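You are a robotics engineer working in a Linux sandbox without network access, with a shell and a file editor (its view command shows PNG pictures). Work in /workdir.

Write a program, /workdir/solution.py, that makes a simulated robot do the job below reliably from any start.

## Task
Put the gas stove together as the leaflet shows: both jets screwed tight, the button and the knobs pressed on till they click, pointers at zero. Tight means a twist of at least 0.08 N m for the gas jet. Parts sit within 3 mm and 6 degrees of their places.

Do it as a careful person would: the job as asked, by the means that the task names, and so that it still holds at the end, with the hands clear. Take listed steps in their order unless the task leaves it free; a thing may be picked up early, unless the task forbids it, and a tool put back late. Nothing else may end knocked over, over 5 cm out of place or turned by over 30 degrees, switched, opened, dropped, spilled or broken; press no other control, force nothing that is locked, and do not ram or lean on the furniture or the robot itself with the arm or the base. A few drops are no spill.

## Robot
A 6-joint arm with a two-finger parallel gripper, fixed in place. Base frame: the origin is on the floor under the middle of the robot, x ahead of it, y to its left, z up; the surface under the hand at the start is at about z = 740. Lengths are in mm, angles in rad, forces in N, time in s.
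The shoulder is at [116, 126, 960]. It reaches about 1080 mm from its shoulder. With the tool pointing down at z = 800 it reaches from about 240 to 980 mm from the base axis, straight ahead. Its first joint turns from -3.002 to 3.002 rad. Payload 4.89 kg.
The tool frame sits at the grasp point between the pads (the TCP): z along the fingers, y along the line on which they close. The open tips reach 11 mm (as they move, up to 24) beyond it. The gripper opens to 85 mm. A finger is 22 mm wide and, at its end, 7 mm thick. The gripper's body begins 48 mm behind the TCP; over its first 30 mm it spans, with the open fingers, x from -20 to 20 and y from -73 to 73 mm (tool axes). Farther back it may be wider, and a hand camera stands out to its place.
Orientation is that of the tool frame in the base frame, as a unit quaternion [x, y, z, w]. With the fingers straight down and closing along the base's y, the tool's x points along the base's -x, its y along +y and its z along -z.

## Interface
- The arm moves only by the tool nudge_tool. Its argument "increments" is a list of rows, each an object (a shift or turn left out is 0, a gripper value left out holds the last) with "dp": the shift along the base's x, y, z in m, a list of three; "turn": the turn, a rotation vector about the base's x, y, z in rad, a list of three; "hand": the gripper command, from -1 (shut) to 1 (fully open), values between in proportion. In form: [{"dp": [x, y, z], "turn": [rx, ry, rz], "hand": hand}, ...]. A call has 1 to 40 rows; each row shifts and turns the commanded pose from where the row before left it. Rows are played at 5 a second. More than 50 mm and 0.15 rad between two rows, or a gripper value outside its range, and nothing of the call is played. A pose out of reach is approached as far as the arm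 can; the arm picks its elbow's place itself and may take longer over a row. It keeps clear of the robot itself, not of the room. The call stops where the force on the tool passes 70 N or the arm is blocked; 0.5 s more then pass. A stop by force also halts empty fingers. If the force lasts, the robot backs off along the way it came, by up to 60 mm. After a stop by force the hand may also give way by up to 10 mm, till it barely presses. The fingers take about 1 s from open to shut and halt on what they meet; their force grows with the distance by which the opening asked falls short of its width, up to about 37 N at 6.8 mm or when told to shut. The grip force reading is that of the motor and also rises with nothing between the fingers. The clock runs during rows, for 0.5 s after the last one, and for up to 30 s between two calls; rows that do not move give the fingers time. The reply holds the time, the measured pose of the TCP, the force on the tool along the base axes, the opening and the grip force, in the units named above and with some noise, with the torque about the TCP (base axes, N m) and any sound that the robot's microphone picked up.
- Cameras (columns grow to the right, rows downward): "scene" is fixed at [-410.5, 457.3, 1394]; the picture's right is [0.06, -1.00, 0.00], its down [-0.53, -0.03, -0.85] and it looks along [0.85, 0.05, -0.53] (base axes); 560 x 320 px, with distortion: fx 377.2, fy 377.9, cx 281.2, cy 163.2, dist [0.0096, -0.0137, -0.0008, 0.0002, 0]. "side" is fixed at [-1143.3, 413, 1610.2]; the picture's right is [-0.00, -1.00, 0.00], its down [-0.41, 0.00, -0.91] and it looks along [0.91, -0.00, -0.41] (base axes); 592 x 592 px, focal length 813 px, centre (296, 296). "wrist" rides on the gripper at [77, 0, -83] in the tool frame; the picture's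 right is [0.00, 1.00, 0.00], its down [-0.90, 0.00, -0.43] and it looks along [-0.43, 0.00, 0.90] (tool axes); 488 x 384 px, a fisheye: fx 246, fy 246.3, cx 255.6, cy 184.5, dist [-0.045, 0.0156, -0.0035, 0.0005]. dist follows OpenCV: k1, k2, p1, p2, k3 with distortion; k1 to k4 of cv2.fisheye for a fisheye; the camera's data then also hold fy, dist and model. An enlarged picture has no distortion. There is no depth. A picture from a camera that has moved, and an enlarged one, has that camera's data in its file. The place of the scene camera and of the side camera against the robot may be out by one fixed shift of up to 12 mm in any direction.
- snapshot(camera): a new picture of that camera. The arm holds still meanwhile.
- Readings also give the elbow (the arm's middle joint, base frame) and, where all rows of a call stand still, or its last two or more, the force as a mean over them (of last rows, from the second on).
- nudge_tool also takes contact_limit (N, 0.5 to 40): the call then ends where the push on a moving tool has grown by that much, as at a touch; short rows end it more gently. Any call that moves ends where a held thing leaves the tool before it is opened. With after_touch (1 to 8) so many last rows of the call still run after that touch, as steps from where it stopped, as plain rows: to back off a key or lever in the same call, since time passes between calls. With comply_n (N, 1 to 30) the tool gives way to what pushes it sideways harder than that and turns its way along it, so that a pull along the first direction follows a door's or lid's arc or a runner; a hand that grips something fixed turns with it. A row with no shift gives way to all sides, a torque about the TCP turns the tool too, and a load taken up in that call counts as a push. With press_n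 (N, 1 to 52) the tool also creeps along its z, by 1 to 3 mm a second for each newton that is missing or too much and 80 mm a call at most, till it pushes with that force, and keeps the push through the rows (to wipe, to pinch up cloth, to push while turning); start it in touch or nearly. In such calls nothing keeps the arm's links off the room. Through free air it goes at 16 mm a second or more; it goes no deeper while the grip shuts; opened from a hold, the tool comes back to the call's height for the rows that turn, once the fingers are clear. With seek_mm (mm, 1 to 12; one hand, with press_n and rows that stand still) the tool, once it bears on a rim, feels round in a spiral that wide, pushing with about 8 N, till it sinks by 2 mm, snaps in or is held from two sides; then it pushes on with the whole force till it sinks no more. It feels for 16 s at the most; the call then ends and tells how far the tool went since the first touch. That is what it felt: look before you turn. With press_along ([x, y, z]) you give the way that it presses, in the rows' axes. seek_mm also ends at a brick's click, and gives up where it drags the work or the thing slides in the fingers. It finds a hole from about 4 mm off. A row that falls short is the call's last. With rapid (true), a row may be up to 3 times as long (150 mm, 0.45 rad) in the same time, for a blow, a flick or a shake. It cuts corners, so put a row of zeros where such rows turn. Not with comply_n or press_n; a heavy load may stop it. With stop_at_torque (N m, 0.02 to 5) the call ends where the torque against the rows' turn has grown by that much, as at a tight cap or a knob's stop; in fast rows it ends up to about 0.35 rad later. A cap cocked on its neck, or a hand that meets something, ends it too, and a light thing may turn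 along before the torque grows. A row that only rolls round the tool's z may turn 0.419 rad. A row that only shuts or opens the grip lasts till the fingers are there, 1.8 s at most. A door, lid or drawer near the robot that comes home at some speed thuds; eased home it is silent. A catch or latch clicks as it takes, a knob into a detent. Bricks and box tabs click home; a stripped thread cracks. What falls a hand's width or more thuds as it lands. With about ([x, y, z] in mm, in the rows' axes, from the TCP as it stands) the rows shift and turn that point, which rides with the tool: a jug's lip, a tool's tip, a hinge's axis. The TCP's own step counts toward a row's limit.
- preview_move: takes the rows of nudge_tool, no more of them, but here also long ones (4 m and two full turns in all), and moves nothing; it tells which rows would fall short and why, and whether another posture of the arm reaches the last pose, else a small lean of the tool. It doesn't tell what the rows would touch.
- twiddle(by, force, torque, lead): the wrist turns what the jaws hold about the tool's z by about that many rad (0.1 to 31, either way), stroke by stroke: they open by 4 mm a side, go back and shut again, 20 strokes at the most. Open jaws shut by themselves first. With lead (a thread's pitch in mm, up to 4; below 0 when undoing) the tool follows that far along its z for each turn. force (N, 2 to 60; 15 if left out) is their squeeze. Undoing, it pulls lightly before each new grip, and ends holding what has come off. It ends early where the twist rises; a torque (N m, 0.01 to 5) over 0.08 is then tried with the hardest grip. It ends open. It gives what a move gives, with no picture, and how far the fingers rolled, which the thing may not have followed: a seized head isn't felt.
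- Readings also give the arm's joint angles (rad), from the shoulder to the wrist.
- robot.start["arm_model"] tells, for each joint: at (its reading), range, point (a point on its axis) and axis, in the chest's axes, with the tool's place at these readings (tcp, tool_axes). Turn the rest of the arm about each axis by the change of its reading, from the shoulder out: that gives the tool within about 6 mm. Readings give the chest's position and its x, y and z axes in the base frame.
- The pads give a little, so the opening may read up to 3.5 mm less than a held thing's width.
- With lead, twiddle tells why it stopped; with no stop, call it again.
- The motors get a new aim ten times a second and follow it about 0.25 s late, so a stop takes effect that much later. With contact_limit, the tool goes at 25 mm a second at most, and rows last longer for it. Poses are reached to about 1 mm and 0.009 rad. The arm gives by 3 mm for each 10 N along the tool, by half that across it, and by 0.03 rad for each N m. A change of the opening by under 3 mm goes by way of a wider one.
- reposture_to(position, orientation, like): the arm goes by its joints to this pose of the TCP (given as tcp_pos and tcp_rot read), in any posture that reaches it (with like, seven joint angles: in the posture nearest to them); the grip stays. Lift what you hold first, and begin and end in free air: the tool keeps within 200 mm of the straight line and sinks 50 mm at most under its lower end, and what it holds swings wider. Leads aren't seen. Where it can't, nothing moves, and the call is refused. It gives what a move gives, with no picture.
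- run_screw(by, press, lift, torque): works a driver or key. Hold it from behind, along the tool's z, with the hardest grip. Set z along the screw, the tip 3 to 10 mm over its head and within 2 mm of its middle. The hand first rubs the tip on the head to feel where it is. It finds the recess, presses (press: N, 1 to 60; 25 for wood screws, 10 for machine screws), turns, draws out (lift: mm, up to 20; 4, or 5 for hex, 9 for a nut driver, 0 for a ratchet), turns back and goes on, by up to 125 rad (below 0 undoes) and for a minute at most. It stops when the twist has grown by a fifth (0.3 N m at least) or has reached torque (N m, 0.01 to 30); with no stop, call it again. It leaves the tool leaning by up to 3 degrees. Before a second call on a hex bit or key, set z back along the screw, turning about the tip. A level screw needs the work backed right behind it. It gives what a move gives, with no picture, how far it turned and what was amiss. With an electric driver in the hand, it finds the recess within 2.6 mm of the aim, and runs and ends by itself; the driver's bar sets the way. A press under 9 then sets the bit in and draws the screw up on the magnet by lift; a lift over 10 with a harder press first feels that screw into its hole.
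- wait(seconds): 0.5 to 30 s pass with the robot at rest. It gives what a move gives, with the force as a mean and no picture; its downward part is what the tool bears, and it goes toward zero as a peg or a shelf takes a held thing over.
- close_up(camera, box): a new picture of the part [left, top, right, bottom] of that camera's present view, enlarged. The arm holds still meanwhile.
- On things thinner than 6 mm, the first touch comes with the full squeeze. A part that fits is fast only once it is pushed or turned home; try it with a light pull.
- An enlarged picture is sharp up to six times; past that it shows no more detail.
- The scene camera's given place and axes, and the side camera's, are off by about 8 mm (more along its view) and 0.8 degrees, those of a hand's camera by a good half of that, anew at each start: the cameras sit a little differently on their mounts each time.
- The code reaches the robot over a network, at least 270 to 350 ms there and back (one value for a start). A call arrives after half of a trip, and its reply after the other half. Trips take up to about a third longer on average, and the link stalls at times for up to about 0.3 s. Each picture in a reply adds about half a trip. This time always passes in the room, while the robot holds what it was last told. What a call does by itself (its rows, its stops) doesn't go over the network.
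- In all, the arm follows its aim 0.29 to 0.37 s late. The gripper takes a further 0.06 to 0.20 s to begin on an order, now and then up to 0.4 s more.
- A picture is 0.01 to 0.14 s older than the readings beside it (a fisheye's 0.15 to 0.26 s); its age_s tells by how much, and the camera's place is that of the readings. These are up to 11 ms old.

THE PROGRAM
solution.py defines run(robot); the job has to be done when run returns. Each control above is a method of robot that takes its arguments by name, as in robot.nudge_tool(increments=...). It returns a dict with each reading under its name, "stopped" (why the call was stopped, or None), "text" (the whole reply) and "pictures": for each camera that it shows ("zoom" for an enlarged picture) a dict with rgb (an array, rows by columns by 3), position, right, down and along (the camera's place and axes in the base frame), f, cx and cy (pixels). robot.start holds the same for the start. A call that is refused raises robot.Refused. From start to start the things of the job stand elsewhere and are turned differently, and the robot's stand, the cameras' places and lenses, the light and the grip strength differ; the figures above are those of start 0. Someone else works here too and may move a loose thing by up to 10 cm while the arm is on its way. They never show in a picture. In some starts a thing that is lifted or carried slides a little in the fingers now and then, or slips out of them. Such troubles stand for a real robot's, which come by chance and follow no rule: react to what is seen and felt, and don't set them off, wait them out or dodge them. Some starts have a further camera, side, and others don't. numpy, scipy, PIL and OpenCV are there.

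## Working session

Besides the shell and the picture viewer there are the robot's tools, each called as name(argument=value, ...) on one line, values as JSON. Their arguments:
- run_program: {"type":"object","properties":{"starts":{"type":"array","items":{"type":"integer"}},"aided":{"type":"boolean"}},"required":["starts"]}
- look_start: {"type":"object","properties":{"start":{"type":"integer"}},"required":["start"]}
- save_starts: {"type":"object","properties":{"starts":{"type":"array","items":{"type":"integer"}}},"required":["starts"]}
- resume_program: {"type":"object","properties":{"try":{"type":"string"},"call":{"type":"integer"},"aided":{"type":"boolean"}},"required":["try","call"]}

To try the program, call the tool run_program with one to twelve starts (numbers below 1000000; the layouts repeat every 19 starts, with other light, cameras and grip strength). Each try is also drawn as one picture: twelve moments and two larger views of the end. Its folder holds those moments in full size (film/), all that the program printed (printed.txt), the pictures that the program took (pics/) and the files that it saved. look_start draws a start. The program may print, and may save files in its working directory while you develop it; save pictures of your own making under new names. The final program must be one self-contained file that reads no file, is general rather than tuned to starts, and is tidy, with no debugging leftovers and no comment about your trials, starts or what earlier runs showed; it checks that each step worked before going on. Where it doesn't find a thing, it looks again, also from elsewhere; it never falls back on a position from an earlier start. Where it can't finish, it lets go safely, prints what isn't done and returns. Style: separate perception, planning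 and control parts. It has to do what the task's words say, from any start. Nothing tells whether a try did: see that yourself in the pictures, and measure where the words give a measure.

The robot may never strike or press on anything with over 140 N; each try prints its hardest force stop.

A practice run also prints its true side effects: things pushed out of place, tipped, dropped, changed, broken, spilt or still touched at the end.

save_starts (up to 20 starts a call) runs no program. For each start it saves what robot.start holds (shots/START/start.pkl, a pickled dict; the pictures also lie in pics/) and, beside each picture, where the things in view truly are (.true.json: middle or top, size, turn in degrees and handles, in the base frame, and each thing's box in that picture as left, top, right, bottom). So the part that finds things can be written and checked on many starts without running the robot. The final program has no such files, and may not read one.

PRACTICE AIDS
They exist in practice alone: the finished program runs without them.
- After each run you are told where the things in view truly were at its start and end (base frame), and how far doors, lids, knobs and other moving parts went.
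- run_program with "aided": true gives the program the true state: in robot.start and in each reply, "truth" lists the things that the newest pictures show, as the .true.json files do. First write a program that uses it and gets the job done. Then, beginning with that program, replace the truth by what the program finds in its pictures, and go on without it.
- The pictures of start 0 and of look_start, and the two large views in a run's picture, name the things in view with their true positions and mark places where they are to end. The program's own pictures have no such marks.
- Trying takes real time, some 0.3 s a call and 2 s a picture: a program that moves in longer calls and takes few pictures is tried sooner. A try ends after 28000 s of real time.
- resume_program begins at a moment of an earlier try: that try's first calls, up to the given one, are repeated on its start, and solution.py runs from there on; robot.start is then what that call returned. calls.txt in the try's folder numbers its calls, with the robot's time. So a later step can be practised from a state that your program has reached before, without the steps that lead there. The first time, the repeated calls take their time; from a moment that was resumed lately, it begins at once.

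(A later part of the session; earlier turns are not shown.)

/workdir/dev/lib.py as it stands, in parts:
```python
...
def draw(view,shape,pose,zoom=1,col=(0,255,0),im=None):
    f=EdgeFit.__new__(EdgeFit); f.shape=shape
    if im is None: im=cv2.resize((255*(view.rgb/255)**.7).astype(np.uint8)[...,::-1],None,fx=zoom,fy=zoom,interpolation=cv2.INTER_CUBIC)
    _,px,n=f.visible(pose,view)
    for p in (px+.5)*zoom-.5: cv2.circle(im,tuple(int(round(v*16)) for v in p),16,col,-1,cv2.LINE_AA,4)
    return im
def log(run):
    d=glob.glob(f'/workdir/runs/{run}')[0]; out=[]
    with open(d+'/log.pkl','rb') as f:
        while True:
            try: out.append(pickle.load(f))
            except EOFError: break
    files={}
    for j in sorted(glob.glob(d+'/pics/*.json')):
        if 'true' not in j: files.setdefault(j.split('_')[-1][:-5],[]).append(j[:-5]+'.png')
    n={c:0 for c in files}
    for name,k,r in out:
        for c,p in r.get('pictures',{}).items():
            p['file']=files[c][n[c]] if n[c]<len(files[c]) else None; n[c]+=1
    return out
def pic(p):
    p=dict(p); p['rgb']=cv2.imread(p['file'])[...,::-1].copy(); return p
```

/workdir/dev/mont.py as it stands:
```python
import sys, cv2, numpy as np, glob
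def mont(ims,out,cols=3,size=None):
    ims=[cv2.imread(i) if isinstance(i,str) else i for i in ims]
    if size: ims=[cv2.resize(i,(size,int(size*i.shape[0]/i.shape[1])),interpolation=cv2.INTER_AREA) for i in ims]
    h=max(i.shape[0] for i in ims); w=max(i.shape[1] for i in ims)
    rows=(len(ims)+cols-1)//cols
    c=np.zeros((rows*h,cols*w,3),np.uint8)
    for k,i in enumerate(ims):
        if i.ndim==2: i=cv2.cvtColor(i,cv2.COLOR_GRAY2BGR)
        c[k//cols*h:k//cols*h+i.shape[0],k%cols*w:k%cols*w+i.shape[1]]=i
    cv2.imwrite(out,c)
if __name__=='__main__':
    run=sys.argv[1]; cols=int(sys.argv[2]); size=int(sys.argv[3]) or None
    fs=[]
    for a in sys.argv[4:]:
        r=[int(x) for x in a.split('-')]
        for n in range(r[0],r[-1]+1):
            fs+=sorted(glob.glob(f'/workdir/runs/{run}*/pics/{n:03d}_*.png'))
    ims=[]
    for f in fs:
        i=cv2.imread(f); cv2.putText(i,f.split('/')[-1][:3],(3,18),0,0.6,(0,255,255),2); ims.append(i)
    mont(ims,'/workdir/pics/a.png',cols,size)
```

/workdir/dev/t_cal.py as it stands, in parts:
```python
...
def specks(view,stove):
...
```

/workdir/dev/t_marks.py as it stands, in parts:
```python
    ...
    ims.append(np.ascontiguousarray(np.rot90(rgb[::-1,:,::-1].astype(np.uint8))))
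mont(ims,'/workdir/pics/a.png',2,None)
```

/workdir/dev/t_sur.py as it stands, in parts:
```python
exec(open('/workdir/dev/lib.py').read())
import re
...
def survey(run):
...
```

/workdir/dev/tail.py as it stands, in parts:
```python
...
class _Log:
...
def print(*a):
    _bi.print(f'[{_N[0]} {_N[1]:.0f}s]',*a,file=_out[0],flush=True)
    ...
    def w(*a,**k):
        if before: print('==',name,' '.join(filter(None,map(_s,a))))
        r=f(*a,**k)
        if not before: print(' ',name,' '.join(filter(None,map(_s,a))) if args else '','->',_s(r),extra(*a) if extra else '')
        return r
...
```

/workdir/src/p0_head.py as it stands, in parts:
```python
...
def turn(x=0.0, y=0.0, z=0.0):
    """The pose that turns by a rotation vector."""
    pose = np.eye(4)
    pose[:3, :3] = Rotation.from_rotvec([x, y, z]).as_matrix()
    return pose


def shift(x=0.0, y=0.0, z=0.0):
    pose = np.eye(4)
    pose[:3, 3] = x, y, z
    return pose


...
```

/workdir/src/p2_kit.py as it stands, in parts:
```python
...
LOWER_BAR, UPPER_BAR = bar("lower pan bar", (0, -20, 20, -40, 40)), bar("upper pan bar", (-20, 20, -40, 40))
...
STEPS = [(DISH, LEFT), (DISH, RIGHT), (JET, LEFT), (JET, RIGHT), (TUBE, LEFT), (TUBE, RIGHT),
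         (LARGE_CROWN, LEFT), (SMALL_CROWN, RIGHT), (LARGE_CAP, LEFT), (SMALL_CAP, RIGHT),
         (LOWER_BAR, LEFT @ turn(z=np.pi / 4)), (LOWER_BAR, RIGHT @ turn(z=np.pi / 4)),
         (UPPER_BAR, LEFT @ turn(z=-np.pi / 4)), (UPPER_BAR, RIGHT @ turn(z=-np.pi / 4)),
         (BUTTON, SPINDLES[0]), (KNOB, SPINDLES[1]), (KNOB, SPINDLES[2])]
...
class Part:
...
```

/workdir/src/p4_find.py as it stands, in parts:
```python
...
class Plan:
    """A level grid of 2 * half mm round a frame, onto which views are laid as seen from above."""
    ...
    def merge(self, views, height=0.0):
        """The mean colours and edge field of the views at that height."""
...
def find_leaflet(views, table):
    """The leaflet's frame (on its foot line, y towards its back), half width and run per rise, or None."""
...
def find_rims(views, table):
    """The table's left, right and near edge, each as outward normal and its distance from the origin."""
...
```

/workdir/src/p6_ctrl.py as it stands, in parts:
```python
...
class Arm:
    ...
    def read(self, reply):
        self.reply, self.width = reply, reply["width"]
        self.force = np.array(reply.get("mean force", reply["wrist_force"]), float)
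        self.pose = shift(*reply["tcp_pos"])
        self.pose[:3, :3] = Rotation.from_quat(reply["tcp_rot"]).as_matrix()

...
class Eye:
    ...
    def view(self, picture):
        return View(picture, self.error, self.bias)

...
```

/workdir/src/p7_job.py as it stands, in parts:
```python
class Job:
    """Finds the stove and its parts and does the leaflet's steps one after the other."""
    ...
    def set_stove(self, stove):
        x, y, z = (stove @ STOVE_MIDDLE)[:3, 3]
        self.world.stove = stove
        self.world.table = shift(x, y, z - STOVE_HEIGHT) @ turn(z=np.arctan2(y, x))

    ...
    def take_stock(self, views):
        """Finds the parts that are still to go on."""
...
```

```bash
cd /workdir && cat > dev/sh.sh <<'EOF'
#!/bin/sh
# sh.sh RUN from-pattern to-pattern
sed -e 's/stopped in row \([0-9]*\): the force on the tool.* |/T\1/' -e 's/stopped in row \([0-9]*\): it sank and bears.* |/SANK/' -e 's/nudge_tool//' -e 's/  */ /g' /workdir/runs/$1/out.txt | grep -v -e "\[\] (.*) 12 ->" -e take_stock | awk -v a="$2" -v b="$3" '$0~a{p=1} b!="" && $0~b{p=0} p' | cut -c1-${4:-150}
EOF
chmod +x dev/sh.sh; for s in 1 16 17; do echo "#### $s"; dev/sh.sh 013_start$s "study" "mount small burner" | grep -v -e follow_stove -e notch -e fit_standing -e "contact_limit" -e "take ->" -e "== mount"; done; grep -h follow_stove runs/013_start1/out.txt | cut -c1-120 | awk '$4!=$10 || $5!=$11'; dev/sh.sh 013_start1 "mount knob .90" ""; dev/sh.sh 013_start17 "mount knob .90" ""
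```

```text
#### 1
[46 94s] study_stove -> None (600.5 -82.7 785.9 y-88.5 t0.0) err (-0.3 -1.0 8.0 y0.3 t0.3)
[56 138s] fit_held drip dish (585.4 -43.6 872.0 y-13.6 t0.2) (-0.5 52.7 38.4 y-60.0 t0.3) -> [(-0.6 41.9 58.1 y-60.0 t22.1) 0.72] 
[58 147s] insert -> None over -0.6
[62 154s] fit_seated drip dish (598.2 7.3 785.9 y-88.5 t0.0) -> [0.40 0.94] 
[73 178s] fit_held drip dish (615.4 -122.8 869.0 y-13.7 t0.0) (-0.4 -52.7 37.4 y-15.1 t0.2) -> [(-0.4 -43.3 55.4 y-15.2 t20.4) 0.68] 
[75 187s] insert -> None over -0.2
[79 192s] fit_seated drip dish (602.8 -172.7 785.9 y-88.5 t0.0) -> [-0.20 0.92] 
[88 214s] fit_held gas jet (597.8 6.1 868.1 y136.6 t0.1) (-0.6 0.0 27.5 y0.0 t0.1) -> [(-0.5 0.0 27.5 y0.0 t0.1) 0.81] 
[91 222s] {'press_n': 5} z 833.7 F [-0.6, 1.2, 5.3] w 18.0 | | 
[91 222s] insert -> None over 3.3
[92 231s] {'press_n': 4} z 832.6 F [-1.0, -0.9, 3.5] w 18.0 | | 
[96 300s] twiddle {'by': 31, 'force': 20, 'torque': 0.14, 'lead': 1.0} z 828.8 F [-0.3, 0.2, -0.1] w 27.4 | the twist at the wrist rose to the torque 
[100 306s] fit_seated gas jet (598.2 7.3 802.9 y-88.5 t0.0) -> [0.10 0.89] 
[109 329s] fit_held gas jet (602.2 -173.1 868.3 y106.4 t0.5) (0.3 -0.0 27.9 y-60.1 t0.2) -> [(1.6 0.2 24.9 y-60.1 t1.0) 0.47] 
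[112 336s] {'press_n': 5} z 832.7 F [-1.0, 0.7, 4.7] w 17.5 | | 
[112 336s] insert -> None over 4.9
[113 345s] {'press_n': 4} z 831.4 F [1.0, 2.7, 4.5] w 17.5 | | 
[117 414s] twiddle {'by': 31, 'force': 20, 'torque': 0.14, 'lead': 1.0} z 829.0 F [-0.2, 0.5, 0.0] w 26.2 | the twist at the wrist rose to the torque 
[121 420s] fit_seated gas jet (602.8 -172.7 802.9 y-88.5 t0.0) -> [0.40 0.83] 
[131 444s] fit_held mixer tube (595.4 7.4 892.0 y-13.4 t0.5) (-0.4 0.0 43.6 y-0.0 t0.2) -> [(-0.4 -0.2 43.6 y0.0 t0.2) 0.66] 
[133 453s] insert -> None over 0.9
[137 459s] fit_seated mixer tube (598.2 7.3 790.9 y-88.5 t0.0) -> [-1.40 0.72] 
[148 486s] fit_held mixer tube (601.5 -170.8 893.0 y-28.6 t0.5) (-0.9 0.0 43.8 y-59.9 t0.1) -> [(-1.8 -0.0 47.1 y-59.9 t0.6) 0.66] 
[151 496s] {'press_n': 6} z 839.9 F [3.9, -1.6, 1.0] w 28.4 | | 
[152 515s] {'press_n': 8, 'seek_mm': 3} z 834.5 F [5.4, 3.7, 9.9] w 28.4 | | 
[152 515s] insert -> None over -3.5
[158 524s] fit_seated mixer tube (602.8 -172.7 790.9 y-88.5 t0.0) -> [-0.20 0.70] 
[164 539s] the fingers met something on their way to the large flame crown
[167 543s] the large flame crown is not where it was seen
[167 543s] == overview 
[199 607s] fit_held large flame crown (598.8 6.8 893.5 y-13.6 t0.2) (1.0 0.0 32.3 y-0.0 t0.2) -> [(0.9 -0.1 32.3 y-0.0 t0.2) 0.88] 
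[201 614s] insert -> None over 0.3
[205 620s] fit_seated large flame crown (598.2 7.3 822.9 y-88.5 t0.0) -> [2.20 0.72] 
[216 645s] fit_held small flame crown (604.1 -173.8 896.7 y-28.5 t0.2) (0.4 0.0 34.9 y-60.0 t0.3) -> [(0.4 -0.4 34.9 y-60.0 t0.3) 0.78] 
[218 652s] insert -> None over -0.1
[222 658s] fit_seated small flame crown (602.8 -172.7 822.9 y-88.5 t0.0) -> [1.60 0.83] 
[232 681s] fit_held large burner cap (596.3 6.6 904.1 y-13.4 t0.4) (-0.8 0.0 26.5 y15.1 t0.2) -> [(-1.0 -0.3 27.2 y15.1 t0.6) 0.78] 
[234 688s] insert -> None over -0.5
[238 694s] fit_seated large burner cap (598.2 7.3 840.9 y-88.5 t0.0) -> [0.10 0.81] 
#### 16
[40 91s] study_stove -> None (425.6 336.9 785.7 y-134.8 t0.0) err (1.6 1.1 -3.7 y0.4 t0.6)
[50 136s] fit_held drip dish (460.6 447.0 871.0 y30.3 t0.0) (-0.3 -52.7 37.4 y0.0 t0.3) -> [(0.3 -44.1 54.6 y-0.0 t18.7) 0.67] 
[52 145s] insert -> None over 0.1
[56 151s] fit_seated drip dish (489.1 400.7 785.7 y-134.8 t0.0) -> [-0.20 0.85] 
[65 173s] fit_held drip dish (334.6 319.3 870.8 y30.0 t0.4) (-0.3 -52.7 37.3 y0.1 t0.2) -> [(0.5 -45.1 52.8 y0.1 t17.5) 0.66] 
[67 182s] insert -> None over -0.0
[71 189s] fit_seated drip dish (362.2 273.1 785.7 y-134.8 t0.0) -> [0.40 0.87] 
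[80 213s] fit_held gas jet (490.2 400.0 866.6 y-179.8 t0.2) (-0.5 0.0 26.7 y-0.0 t0.3) -> [(-0.0 -0.0 26.7 y-0.0 t0.3) 0.75] 
[83 222s] {'press_n': 5} z 832.6 F [-1.5, -0.3, 4.6] w 17.9 | | 
[83 222s] insert -> None over 3.2
[84 230s] {'press_n': 4} z 831.7 F [-2.9, -1.0, 1.5] w 17.9 | | 
[88 300s] twiddle {'by': 31, 'force': 20, 'torque': 0.14, 'lead': 1.0} z 828.6 F [-0.1, -1.3, 0.6] w 26.5 | the twist at the wrist rose to the torque 
[92 307s] fit_seated gas jet (489.1 400.7 802.7 y-134.8 t0.0) -> [0.10 0.83] 
[101 328s] fit_held gas jet (361.2 272.7 867.6 y165.2 t0.2) (0.2 -0.0 27.4 y120.0 t0.1) -> [(0.5 -0.1 27.4 y120.0 t0.1) 0.78] 
[104 336s] {'press_n': 5} z 833.1 F [-1.0, 0.6, 6.2] w 18.1 | | 
[104 336s] insert -> None over 3.0
[105 345s] {'press_n': 4} z 832.5 F [-0.8, 3.1, 2.7] w 18.1 | | 
[109 416s] twiddle {'by': 31, 'force': 20, 'torque': 0.14, 'lead': 1.0} z 829.7 F [-0.7, 0.3, -0.5] w 26.9 | the twist at the wrist rose to the torque
[113 423s] fit_seated gas jet (362.2 273.1 802.7 y-134.8 t0.0) -> [-0.50 0.79] 
[122 444s] fit_held mixer tube (489.0 400.5 893.3 y30.1 t0.1) (-0.1 -0.0 43.9 y30.1 t0.1) -> [(0.2 -0.5 43.9 y30.1 t0.1) 0.68] 
[124 454s] insert -> None over -0.0
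[128 461s] fit_seated mixer tube (489.1 400.7 790.7 y-134.8 t0.0) -> [-0.80 0.67] 
[138 487s] fit_held mixer tube (356.2 271.5 891.5 y30.2 t13.7) (4.9 -0.0 42.9 y105.0 t13.8) -> [(4.4 -0.5 43.1 y105.0 t12.8) 0.69] 
[140 496s] insert -> None over 0.1
[144 503s] fit_seated mixer tube (362.2 273.1 790.7 y-134.8 t0.0) -> [-0.80 0.70] 
[153 526s] fit_held large flame crown (488.7 401.4 891.9 y30.3 t0.7) (0.0 -0.0 31.4 y74.9 t0.3) -> [(-0.4 -0.4 31.4 y74.9 t0.3) 0.82] 
[155 533s] insert -> None over 0.4
[159 539s] fit_seated large flame crown (489.1 400.7 822.7 y-134.8 t0.0) -> [1.60 0.85] 
[168 562s] fit_held small flame crown (362.0 274.1 896.6 y30.0 t0.2) (0.4 -0.0 35.2 y-14.9 t0.0) -> [(0.5 -0.8 35.2 y-14.9 t0.0) 0.83] 
[170 569s] insert -> None over 0.1
[174 576s] fit_seated small flame crown (362.2 273.1 822.7 y-134.8 t0.0) -> [1.00 0.87] 
[183 599s] fit_held large burner cap (489.1 401.1 902.9 y30.3 t0.5) (0.3 0.0 26.1 y15.1 t0.3) -> [(-0.1 -0.4 26.1 y15.1 t0.3) 0.74] 
[185 606s] insert -> None over 0.2
[189 612s] fit_seated large burner cap (489.1 400.7 840.7 y-134.8 t0.0) -> [-0.80 0.77] 
#### 17
[51 100s] study_stove -> None (566.5 388.8 786.2 y-42.5 t0.0) err (0.2 1.8 -3.5 y0.3 t0.2)
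[62 146s] fit_held drip dish (530.9 404.5 873.7 y32.2 t0.4) (1.1 52.7 38.8 y-15.1 t0.2) -> [(0.1 45.6 52.2 y-15.1 t15.5) 0.69] 
[64 155s] insert -> None over 0.4
[69 162s] fit_seated drip dish (500.2 449.7 786.2 y-42.5 t0.0) -> [0.10 0.93] 
[78 183s] fit_held drip dish (605.2 371.7 869.9 y32.0 t0.3) (-0.3 -52.7 37.5 y15.1 t0.2) -> [(0.8 -45.4 51.0 y15.1 t16.0) 0.70] 
[80 192s] insert -> None over 0.4
[84 197s] fit_seated drip dish (632.8 328.0 786.2 y-42.5 t0.0) -> [0.70 0.90] 
[95 224s] fit_held gas jet (499.2 447.8 868.7 y-177.4 t0.4) (0.9 -0.0 27.7 y-59.7 t0.1) -> [(0.8 0.1 27.7 y-59.7 t0.1) 0.80] 
[99 233s] {'press_n': 5} z 838.1 F [-1.5, -0.8, 4.4] w 18.2 | | 
[100 239s] {'press_n': 6, 'seek_mm': 2} z 834.0 F [1.3, 0.4, 0.4] w 18.2 | SANK 
[100 239s] insert -> None over 3.1
[101 248s] {'press_n': 4} z 832.9 F [0.5, -0.5, 2.9] w 18.2 | | 
[105 325s] twiddle {'by': 31, 'force': 20, 'torque': 0.14, 'lead': 1.0} z 826.8 F [-0.9, 0.2, -0.5] w 27.0 | the twist at the wrist rose to the torque
[110 332s] fit_seated gas jet (500.2 449.7 803.2 y-42.5 t0.0) -> [-0.20 0.88] 
[119 353s] fit_held gas jet (633.7 327.8 867.8 y167.0 t0.2) (-0.3 -0.0 27.5 y-0.1 t0.1) -> [(-0.4 0.6 27.5 y-0.1 t0.1) 0.79] 
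[122 361s] {'press_n': 5} z 833.6 F [-4.8, -2.3, 4.5] w 18.1 | | 
[122 361s] insert -> None over 2.9
[123 370s] {'press_n': 4} z 832.6 F [-1.2, -0.9, 4.8] w 18.1 | | 
[127 446s] twiddle {'by': 31, 'force': 20, 'torque': 0.14, 'lead': 1.0} z 828.9 F [-0.1, -0.4, -0.8] w 26.8 | the twist at the wrist rose to the torqu
[132 454s] fit_seated gas jet (632.8 328.0 803.2 y-42.5 t0.0) -> [1.00 0.85] 
[135 463s] the mixer tube is not where it was seen
[135 463s] == overview 
[161 520s] the mixer tube is not where it was seen
[161 520s] == overview 
[193 594s] fit_held mixer tube (497.0 447.8 891.1 y32.5 t18.1) (6.7 0.0 42.1 y134.9 t18.2) -> [(5.9 -0.2 45.0 y134.9 t19.9) 0.82] 
[196 605s] insert -> None over -2.1
[200 611s] fit_seated mixer tube (500.2 449.7 791.2 y-42.5 t0.0) -> [-1.10 0.76] 
[209 632s] fit_held mixer tube (633.1 327.4 891.2 y17.2 t0.1) (0.6 0.0 42.7 y-15.1 t0.0) -> [(0.7 -0.1 42.7 y-15.1 t0.0) 0.67] 
[212 643s] {'press_n': 6} z 833.9 F [2.0, -2.1, 4.7] w 29.5 | | 
[212 643s] insert -> None over -0.0
[218 652s] fit_seated mixer tube (632.8 328.0 791.2 y-42.5 t0.0) -> [-0.50 0.67] 
[228 676s] fit_held large flame crown (500.4 449.2 890.4 y32.6 t0.3) (-0.4 0.0 31.8 y105.0 t0.2) -> [(0.0 -0.0 31.8 y105.0 t0.2) 0.85] 
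[231 684s] insert -> None over 0.1
[235 690s] fit_seated large flame crown (500.2 449.7 823.2 y-42.5 t0.0) -> [0.10 0.90] 
[246 712s] fit_held small flame crown (633.8 327.7 893.6 y17.6 t0.4) (0.2 0.0 34.7 y0.0 t0.3) -> [(0.4 0.1 34.7 y-0.0 t0.3) 0.84] 
[248 719s] insert -> None over -0.1
[253 727s] fit_seated small flame crown (632.8 328.0 823.2 y-42.5 t0.0) -> [-0.80 0.84] 
[263 748s] fit_held large burner cap (498.8 448.4 901.0 y32.5 t0.3) (-0.1 0.0 26.1 y30.1 t0.3) -> [(0.6 0.2 26.3 y30.1 t1.6) 0.80] 
[266 756s] insert -> None over 0.6
[270 762s] fit_seated large burner cap (500.2 449.7 841.2 y-42.5 t0.0) -> [1.30 0.66] 
[354 973s] == mount knob (90.0 -95.0 0.0 y0.0 t0.0)
[357 982s] fit_standing knob [] (525.3 -325.0 739.9 y0.0 t0.0) 10 -> [(524.4 -324.6 739.9 y173.7 t0.0) 0.79] 
[361 992s] take -> None w 7.7 tool (525.4 -325.3 809.5 y83.7 t0.2)
[365 1005s] follow_stove (600.5 -82.7 785.9 y-88.5 t0.0) -> (600.5 -82.7 785.9 y-88.5 t0.0) 
[366 1005s] fit_held knob (508.0 -177.1 871.0 y-178.6 t0.5) (-0.8 0.0 39.7 y-90.0 t0.2) -> [(0.2 0.3 39.7 y-90.0 t0.2) 0.59] 
[369 1012s] {'contact_limit': 3} z 842.6 F [1.3, 1.1, -0.3] w 7.7 | T5 
[370 1014s] {'press_n': 12} z 833.0 F [3.1, 4.2, 1.5] w 7.7 | | 
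[371 1016s] {'press_n': 12, 'seek_mm': 3} z 831.1 F [1.3, 0.3, 0.2] w 7.7 | SANK snap
[371 1016s] insert -> None over 1.5
[377 1025s] fit_seated knob (507.9 -175.1 789.9 y-88.5 t0.0) -> [0.10 0.80] 
[405 1084s] == mount knob (90.0 -95.0 0.0 y0.0 t0.0)
[407 1088s] fit_standing knob [] (714.6 79.8 740.2 y0.0 t0.0) 10 -> [(715.2 81.0 740.2 y-47.0 t0.0) 0.79] 
[411 1100s] take -> None w 8.1 tool (714.1 82.5 809.3 y43.2 t0.2)
[414 1106s] follow_stove (566.5 388.8 786.2 y-42.5 t0.0) -> (566.5 388.8 786.2 y-42.5 t0.0) 
[415 1106s] fit_held knob (569.9 261.6 870.4 y47.4 t0.1) (-0.1 -0.0 39.1 y90.2 t0.2) -> [(-0.1 0.0 39.1 y90.2 t0.2) 0.61] 
[417 1112s] {'contact_limit': 3} z 830.3 F [0.9, 0.0, 0.9] w 8.1 | T12 
[417 1112s] insert -> None over 1.0
[421 1118s] fit_seated knob (568.6 258.0 790.2 y-42.5 t0.0) -> [0.70 0.84] 
```

```bash
cd /workdir && cat > dev/pv.py <<'EOF'
# pv.py cols size run:call,call ...  -> pics/a.png (pictures by call number)
exec(open('/workdir/dev/lib.py').read())
ims=[]
for a in sys.argv[3:]:
    run,cs=a.split(':'); L=log(run)
    for c in cs.split(','):
        c=int(c)
        while not L[c][2].get('pictures'): c-=1
        p=list(L[c][2]['pictures'].values())[0]; im=cv2.imread(p['file']); im=(255*(im/255.)**.75).astype(np.uint8)
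        cv2.putText(im,run[4:].replace('start','s')+':%d'%c,(3,22),0,0.8,(0,255,255),2); ims.append(im)
mont(ims,'/workdir/pics/a.png',int(sys.argv[1]),int(sys.argv[2]) or None)
EOF
python3 dev/pv.py 4 400 013_start0:256,262,278,305 013_start1:285,311,302,318 013_start16:220,256,265,222 013_start17:307,328,338,357
```

```text
(no output)
```

View /workdir/pics/a.png

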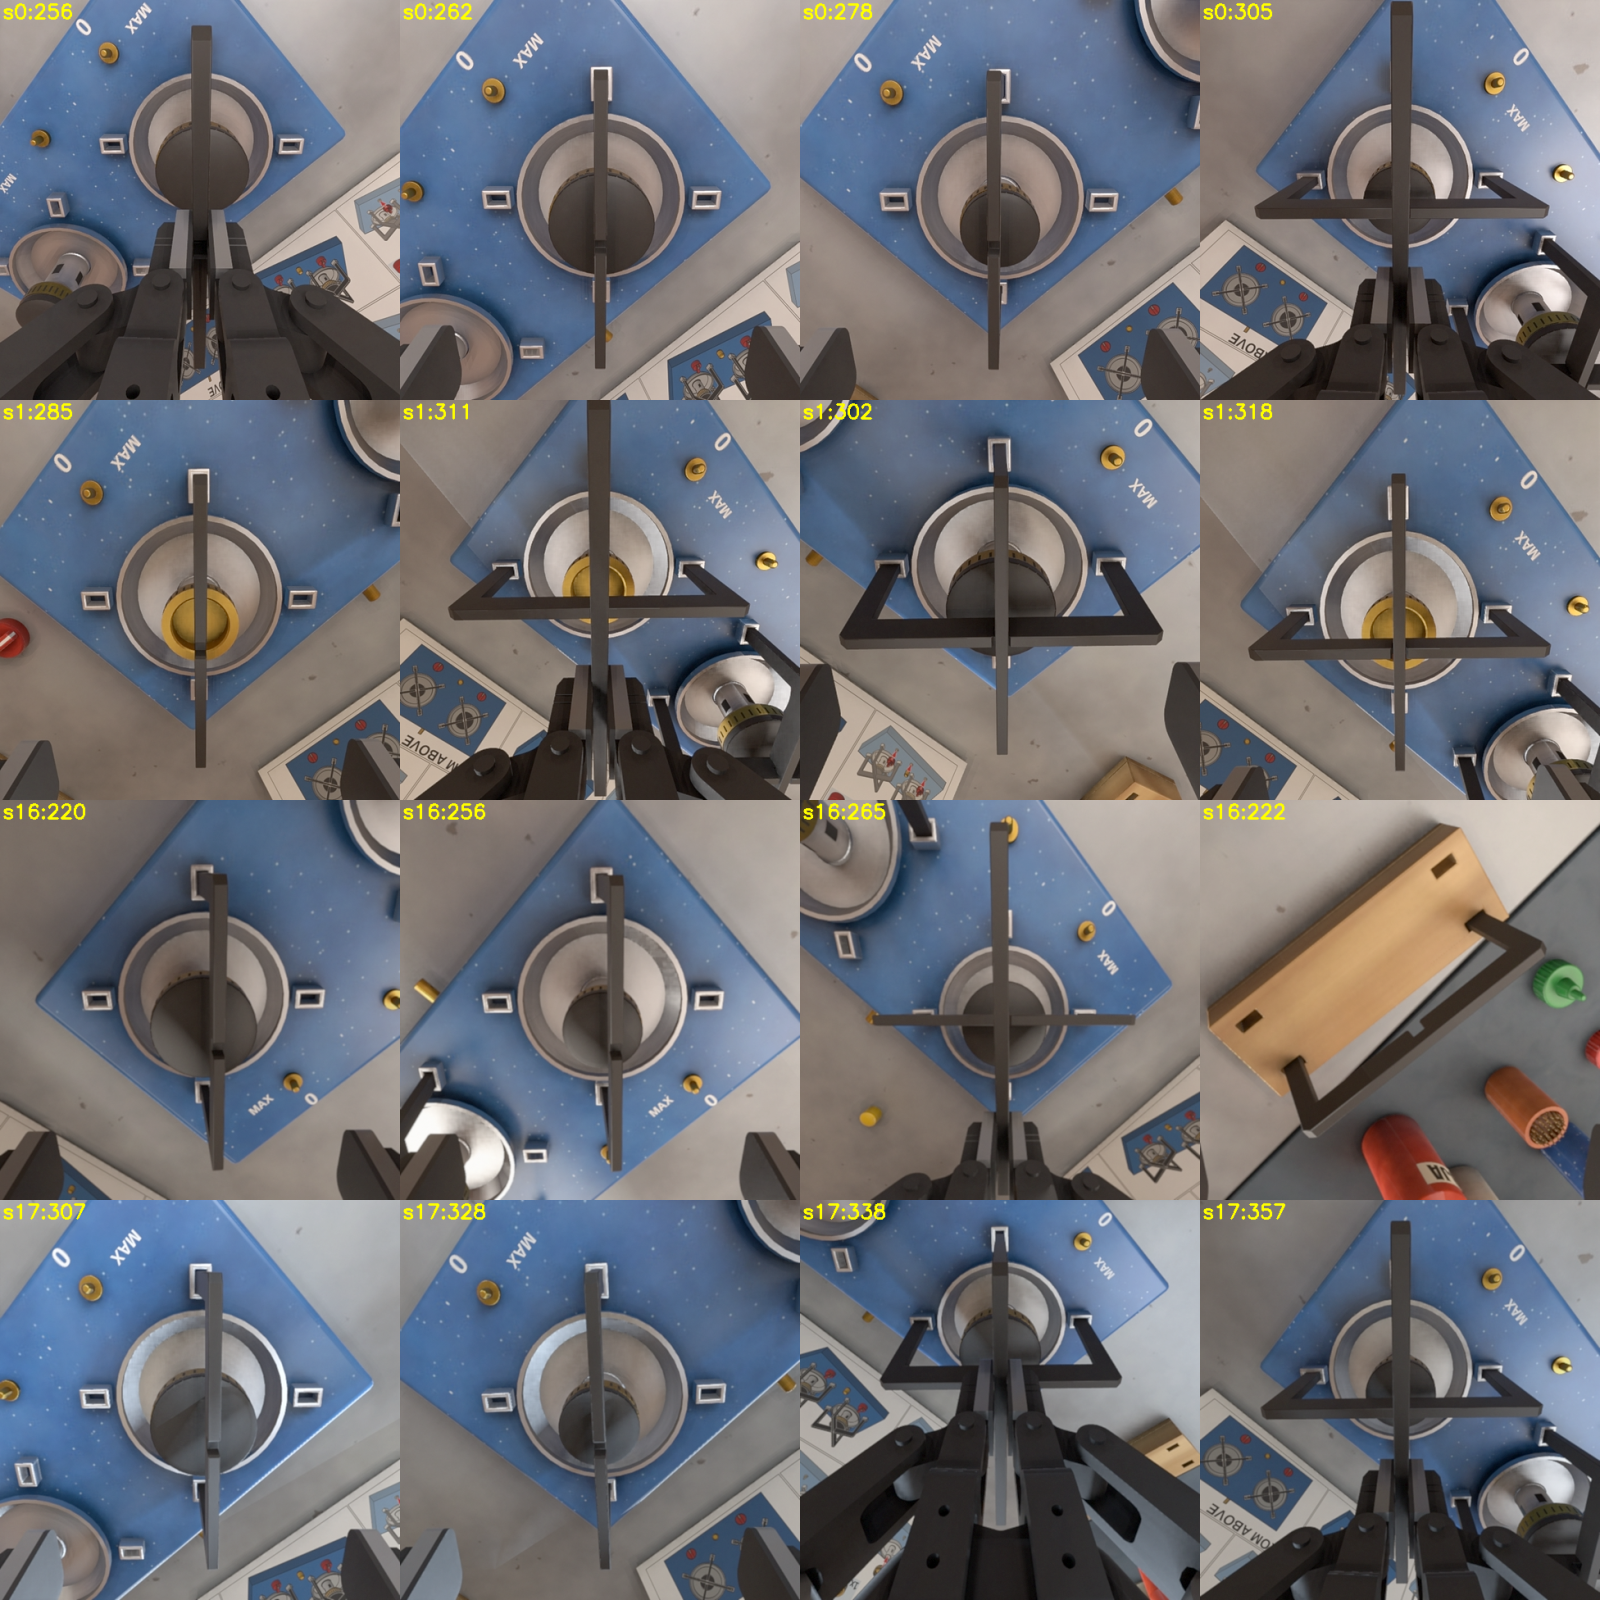

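```bash
cd /workdir && python3 dev/pv.py 4 400 013_start1:88,109,131,148,56,73,232,167 013_start17:135,161,193,209; dev/sh.sh 013_start17 "mount mixer tube .-90" "mount mixer tube .90" | grep -v notch; python3 - <<'EOF'
exec(open('/workdir/dev/lib.py').read())
L=log('013_start1')
for i in list(range(103,112))+list(range(243,249)):
    n,k,r=L[i]; print(i,n,len(k.get('increments',[])),r.get('time'),r.get('tcp_pos'),r.get('width'),r.get('finger_force'),r.get('wrist_force'),r.get('heard'))
EOF
```

```text
[132 454s] == mount mixer tube (-90.0 0.0 0.0 y0.0 t0.0)
[135 463s] fit_standing mixer tube [] (267.2 747.8 740.2 y0.0 t0.0) 10 -> [(267.0 747.6 740.2 y0.0 t0.0) 0.38] 
[135 463s] the mixer tube is not where it was seen
[135 463s] == overview 
[161 520s] fit_standing mixer tube [] (268.4 748.7 740.2 y0.0 t0.0) 10 -> [(266.9 747.7 740.2 y0.0 t0.0) 0.40] 
[161 520s] the mixer tube is not where it was seen
[161 520s] == overview 
[185 575s] fit_standing mixer tube [] (265.1 748.2 740.2 y0.0 t0.0) 10 -> [(266.9 747.6 740.2 y0.0 t0.0) 0.46] 
[189 586s] take -> None w 29.7 tool (272.3 743.6 812.1 y134.9 t18.2)
[192 594s] follow_stove (566.5 388.8 786.2 y-42.5 t0.0) -> (566.5 388.8 786.2 y-42.5 t0.0) 
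[193 594s] fit_held mixer tube (497.0 447.8 891.1 y32.5 t18.1) (6.7 0.0 42.1 y134.9 t18.2) -> [(5.9 -0.2 45.0 y134.9 t19.9) 0.82] 
[196 605s] {'contact_limit': 3} z 833.4 F [0.3, 0.5, 0.6] w 29.3 | T23 
[196 605s] insert -> None over -2.1
[200 611s] fit_seated mixer tube (500.2 449.7 791.2 y-42.5 t0.0) -> [-1.10 0.76] 
103 nudge_tool 14 316.1 [408.3, -295.0, 788.8] 29.2 0.1 [-0.5, 0.0, 0.1] None
104 nudge_tool 6 318.2 [407.5, -294.4, 767.7] 29.2 0.0 [1.0, 0.0, 0.6] None
105 nudge_tool 1 319.8 [407.5, -294.3, 767.8] 18.2 24.9 [0.6, 0.0, 0.9] None
106 nudge_tool 6 321.9 [408.0, -293.2, 797.1] 18.2 24.5 [-0.9, 0.5, -1.1] None
107 nudge_tool 27 328.6 [602.2, -173.1, 868.3] 17.5 25.1 [-0.3, 0.9, -0.5] None
108 close_up 0 None None None None None None
109 close_up 0 None None None None None None
110 nudge_tool 7 332.3 [603.6, -171.1, 839.1] 17.5 24.9 [0.7, 0.5, -0.8] None
111 nudge_tool 9 334.5 [602.4, -171.2, 832.8] 17.5 24.4 [0.7, -0.2, 0.2] None
243 nudge_tool 4 707.8 [346.3, -286.4, 768.5] 56.4 0.1 [-0.5, 0.2, -0.5] None
244 nudge_tool 1 710.0 [346.3, -286.3, 768.6] 44.1 25.1 [0.8, 0.4, -0.1] None
245 nudge_tool 6 712.2 [346.3, -285.9, 799.3] 44.1 24.8 [-0.5, -0.4, -1.1] None
246 nudge_tool 16 714.7 [358.8, -278.2, 905.2] 0.0 20.2 [0.3, 0.7, -0.3] None
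247 nudge_tool 1 715.9 [357.3, -279.5, 905.8] 0.0 19.7 [0.5, -0.1, -0.6] None
248 nudge_tool 1 717.9 [357.3, -279.5, 905.8] 56.4 0.2 [0.4, 0.2, 0.6] None
```

View /workdir/pics/a.png

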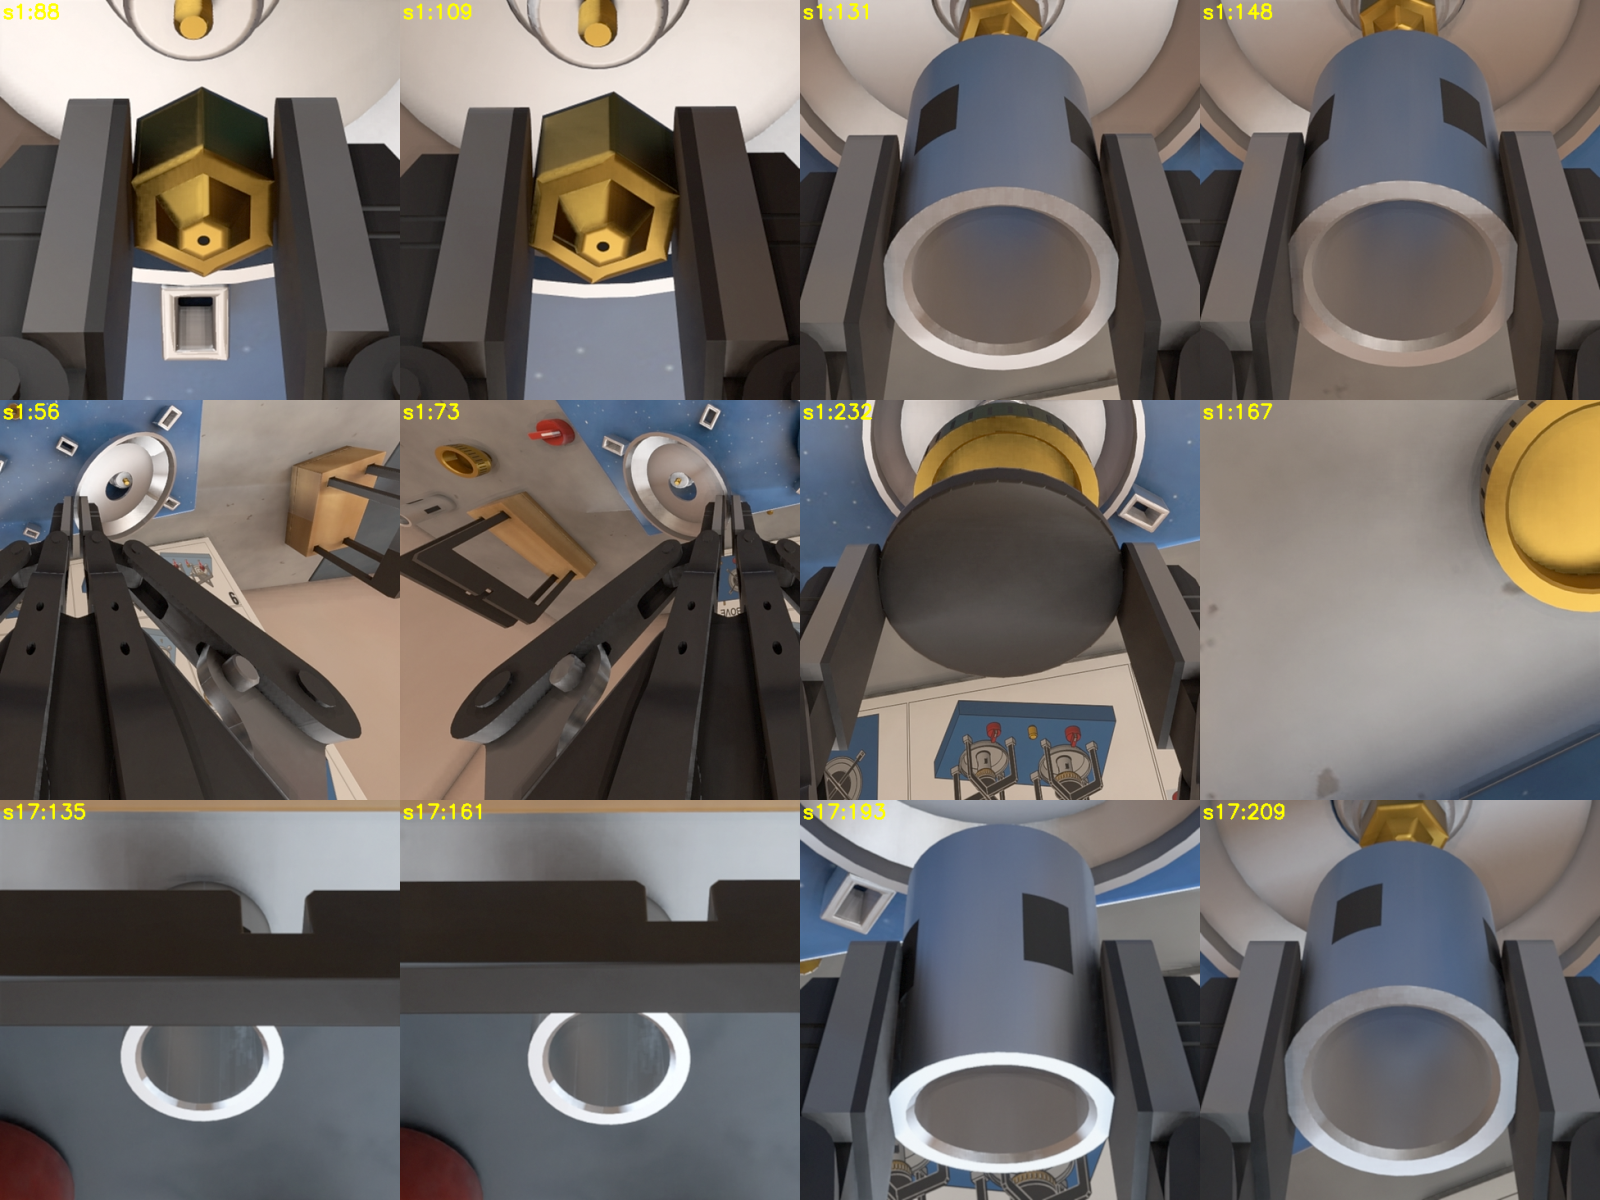

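```bash
cd /workdir && cat > dev/mkstate.py <<'EOF'
# mkstate.py runs... -> dev/state.py (practice only: skips the survey)
exec(open('/workdir/dev/t_sur.py').read().split("if __name__")[0])
import base64,zlib
S=[]
for run in sys.argv[1:]:
    f=f'/workdir/dev/cache_st_{run}.pkl'
    if not os.path.exists(f):
        j,views,P=survey(run); w=j.world
        w.leaflet=find_leaflet(views,w.table); w.rims=find_rims(views,w.table); j.take_stock(views)
        key=np.r_[j.robot.start['tcp_pos'],j.robot.start['pictures']['scene']['position']]
        pickle.dump(dict(run=run,key=key,eye=(j.eye.mount,j.eye.bias,j.eye.error),stove=w.stove,specks=j.specks.astype(np.float32),leaflet=w.leaflet,rims=w.rims,loose=[(p.kind.name,p.pose) for p in w.loose]),open(f,'wb'))
    S.append(pickle.load(open(f,'rb')))
open('/workdir/dev/state.py','w').write('''

import base64,zlib,pickle
_S=pickle.loads(zlib.decompress(base64.b64decode(%r)))
KINDS={k.name:k for k,_ in STEPS}
def _prepare(j):
    key=np.r_[j.robot.start['tcp_pos'],j.robot.start['pictures']['scene']['position']]
    s=min(_S,key=lambda s:np.linalg.norm(s['key']-key)); assert np.linalg.norm(s['key']-key)<3
    j.start_no=int(s['run'].split('start')[1])
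    j.eye.mount,j.eye.bias,j.eye.error=s['eye']; j.set_stove(s['stove']); j.specks=s['specks'].astype(float); w=j.world
    w.leaflet,w.rims=s['leaflet'],s['rims']; w.loose=[Part(KINDS[n],p) for n,p in s['loose']]
    w.note_racks()
Job.prepare=_prepare
'''%base64.b64encode(zlib.compress(pickle.dumps(S))))
EOF
python3 - <<'EOF'
exec(open('/workdir/dev/t_sur.py').read().split("if __name__")[0])
j,views,P=survey('013_start16'); w=j.world
w.leaflet=find_leaflet(views,w.table); w.rims=find_rims(views,w.table)
plan=Plan(w.table@shift(-50),(430,700),1.5)
rgb,f=plan.merge(views,96)
im=np.ascontiguousarray(np.rot90(rgb[::-1,:,::-1].astype(np.uint8)))
L=log('013_start16'); p=pic(L[293][2]['pictures']['zoom']); v=j.eye.view(p)
a=draw(v,LOWER_BAR.shape,shift(846.5,284.8,745.7)@turn(z=np.radians(61.6)))
b=draw(v,LOWER_BAR.shape,shift(853,298,745.7)@turn(z=np.radians(61.6)))
mont([im,np.hstack([a,b])],'/workdir/pics/a.png',1)
EOF
```

```text
013_start16 n 10 rms 0.2 q 0.79 z 785.66 err [ 1.6  1.1 -3.7] t 2.1 4.2 4.2
```

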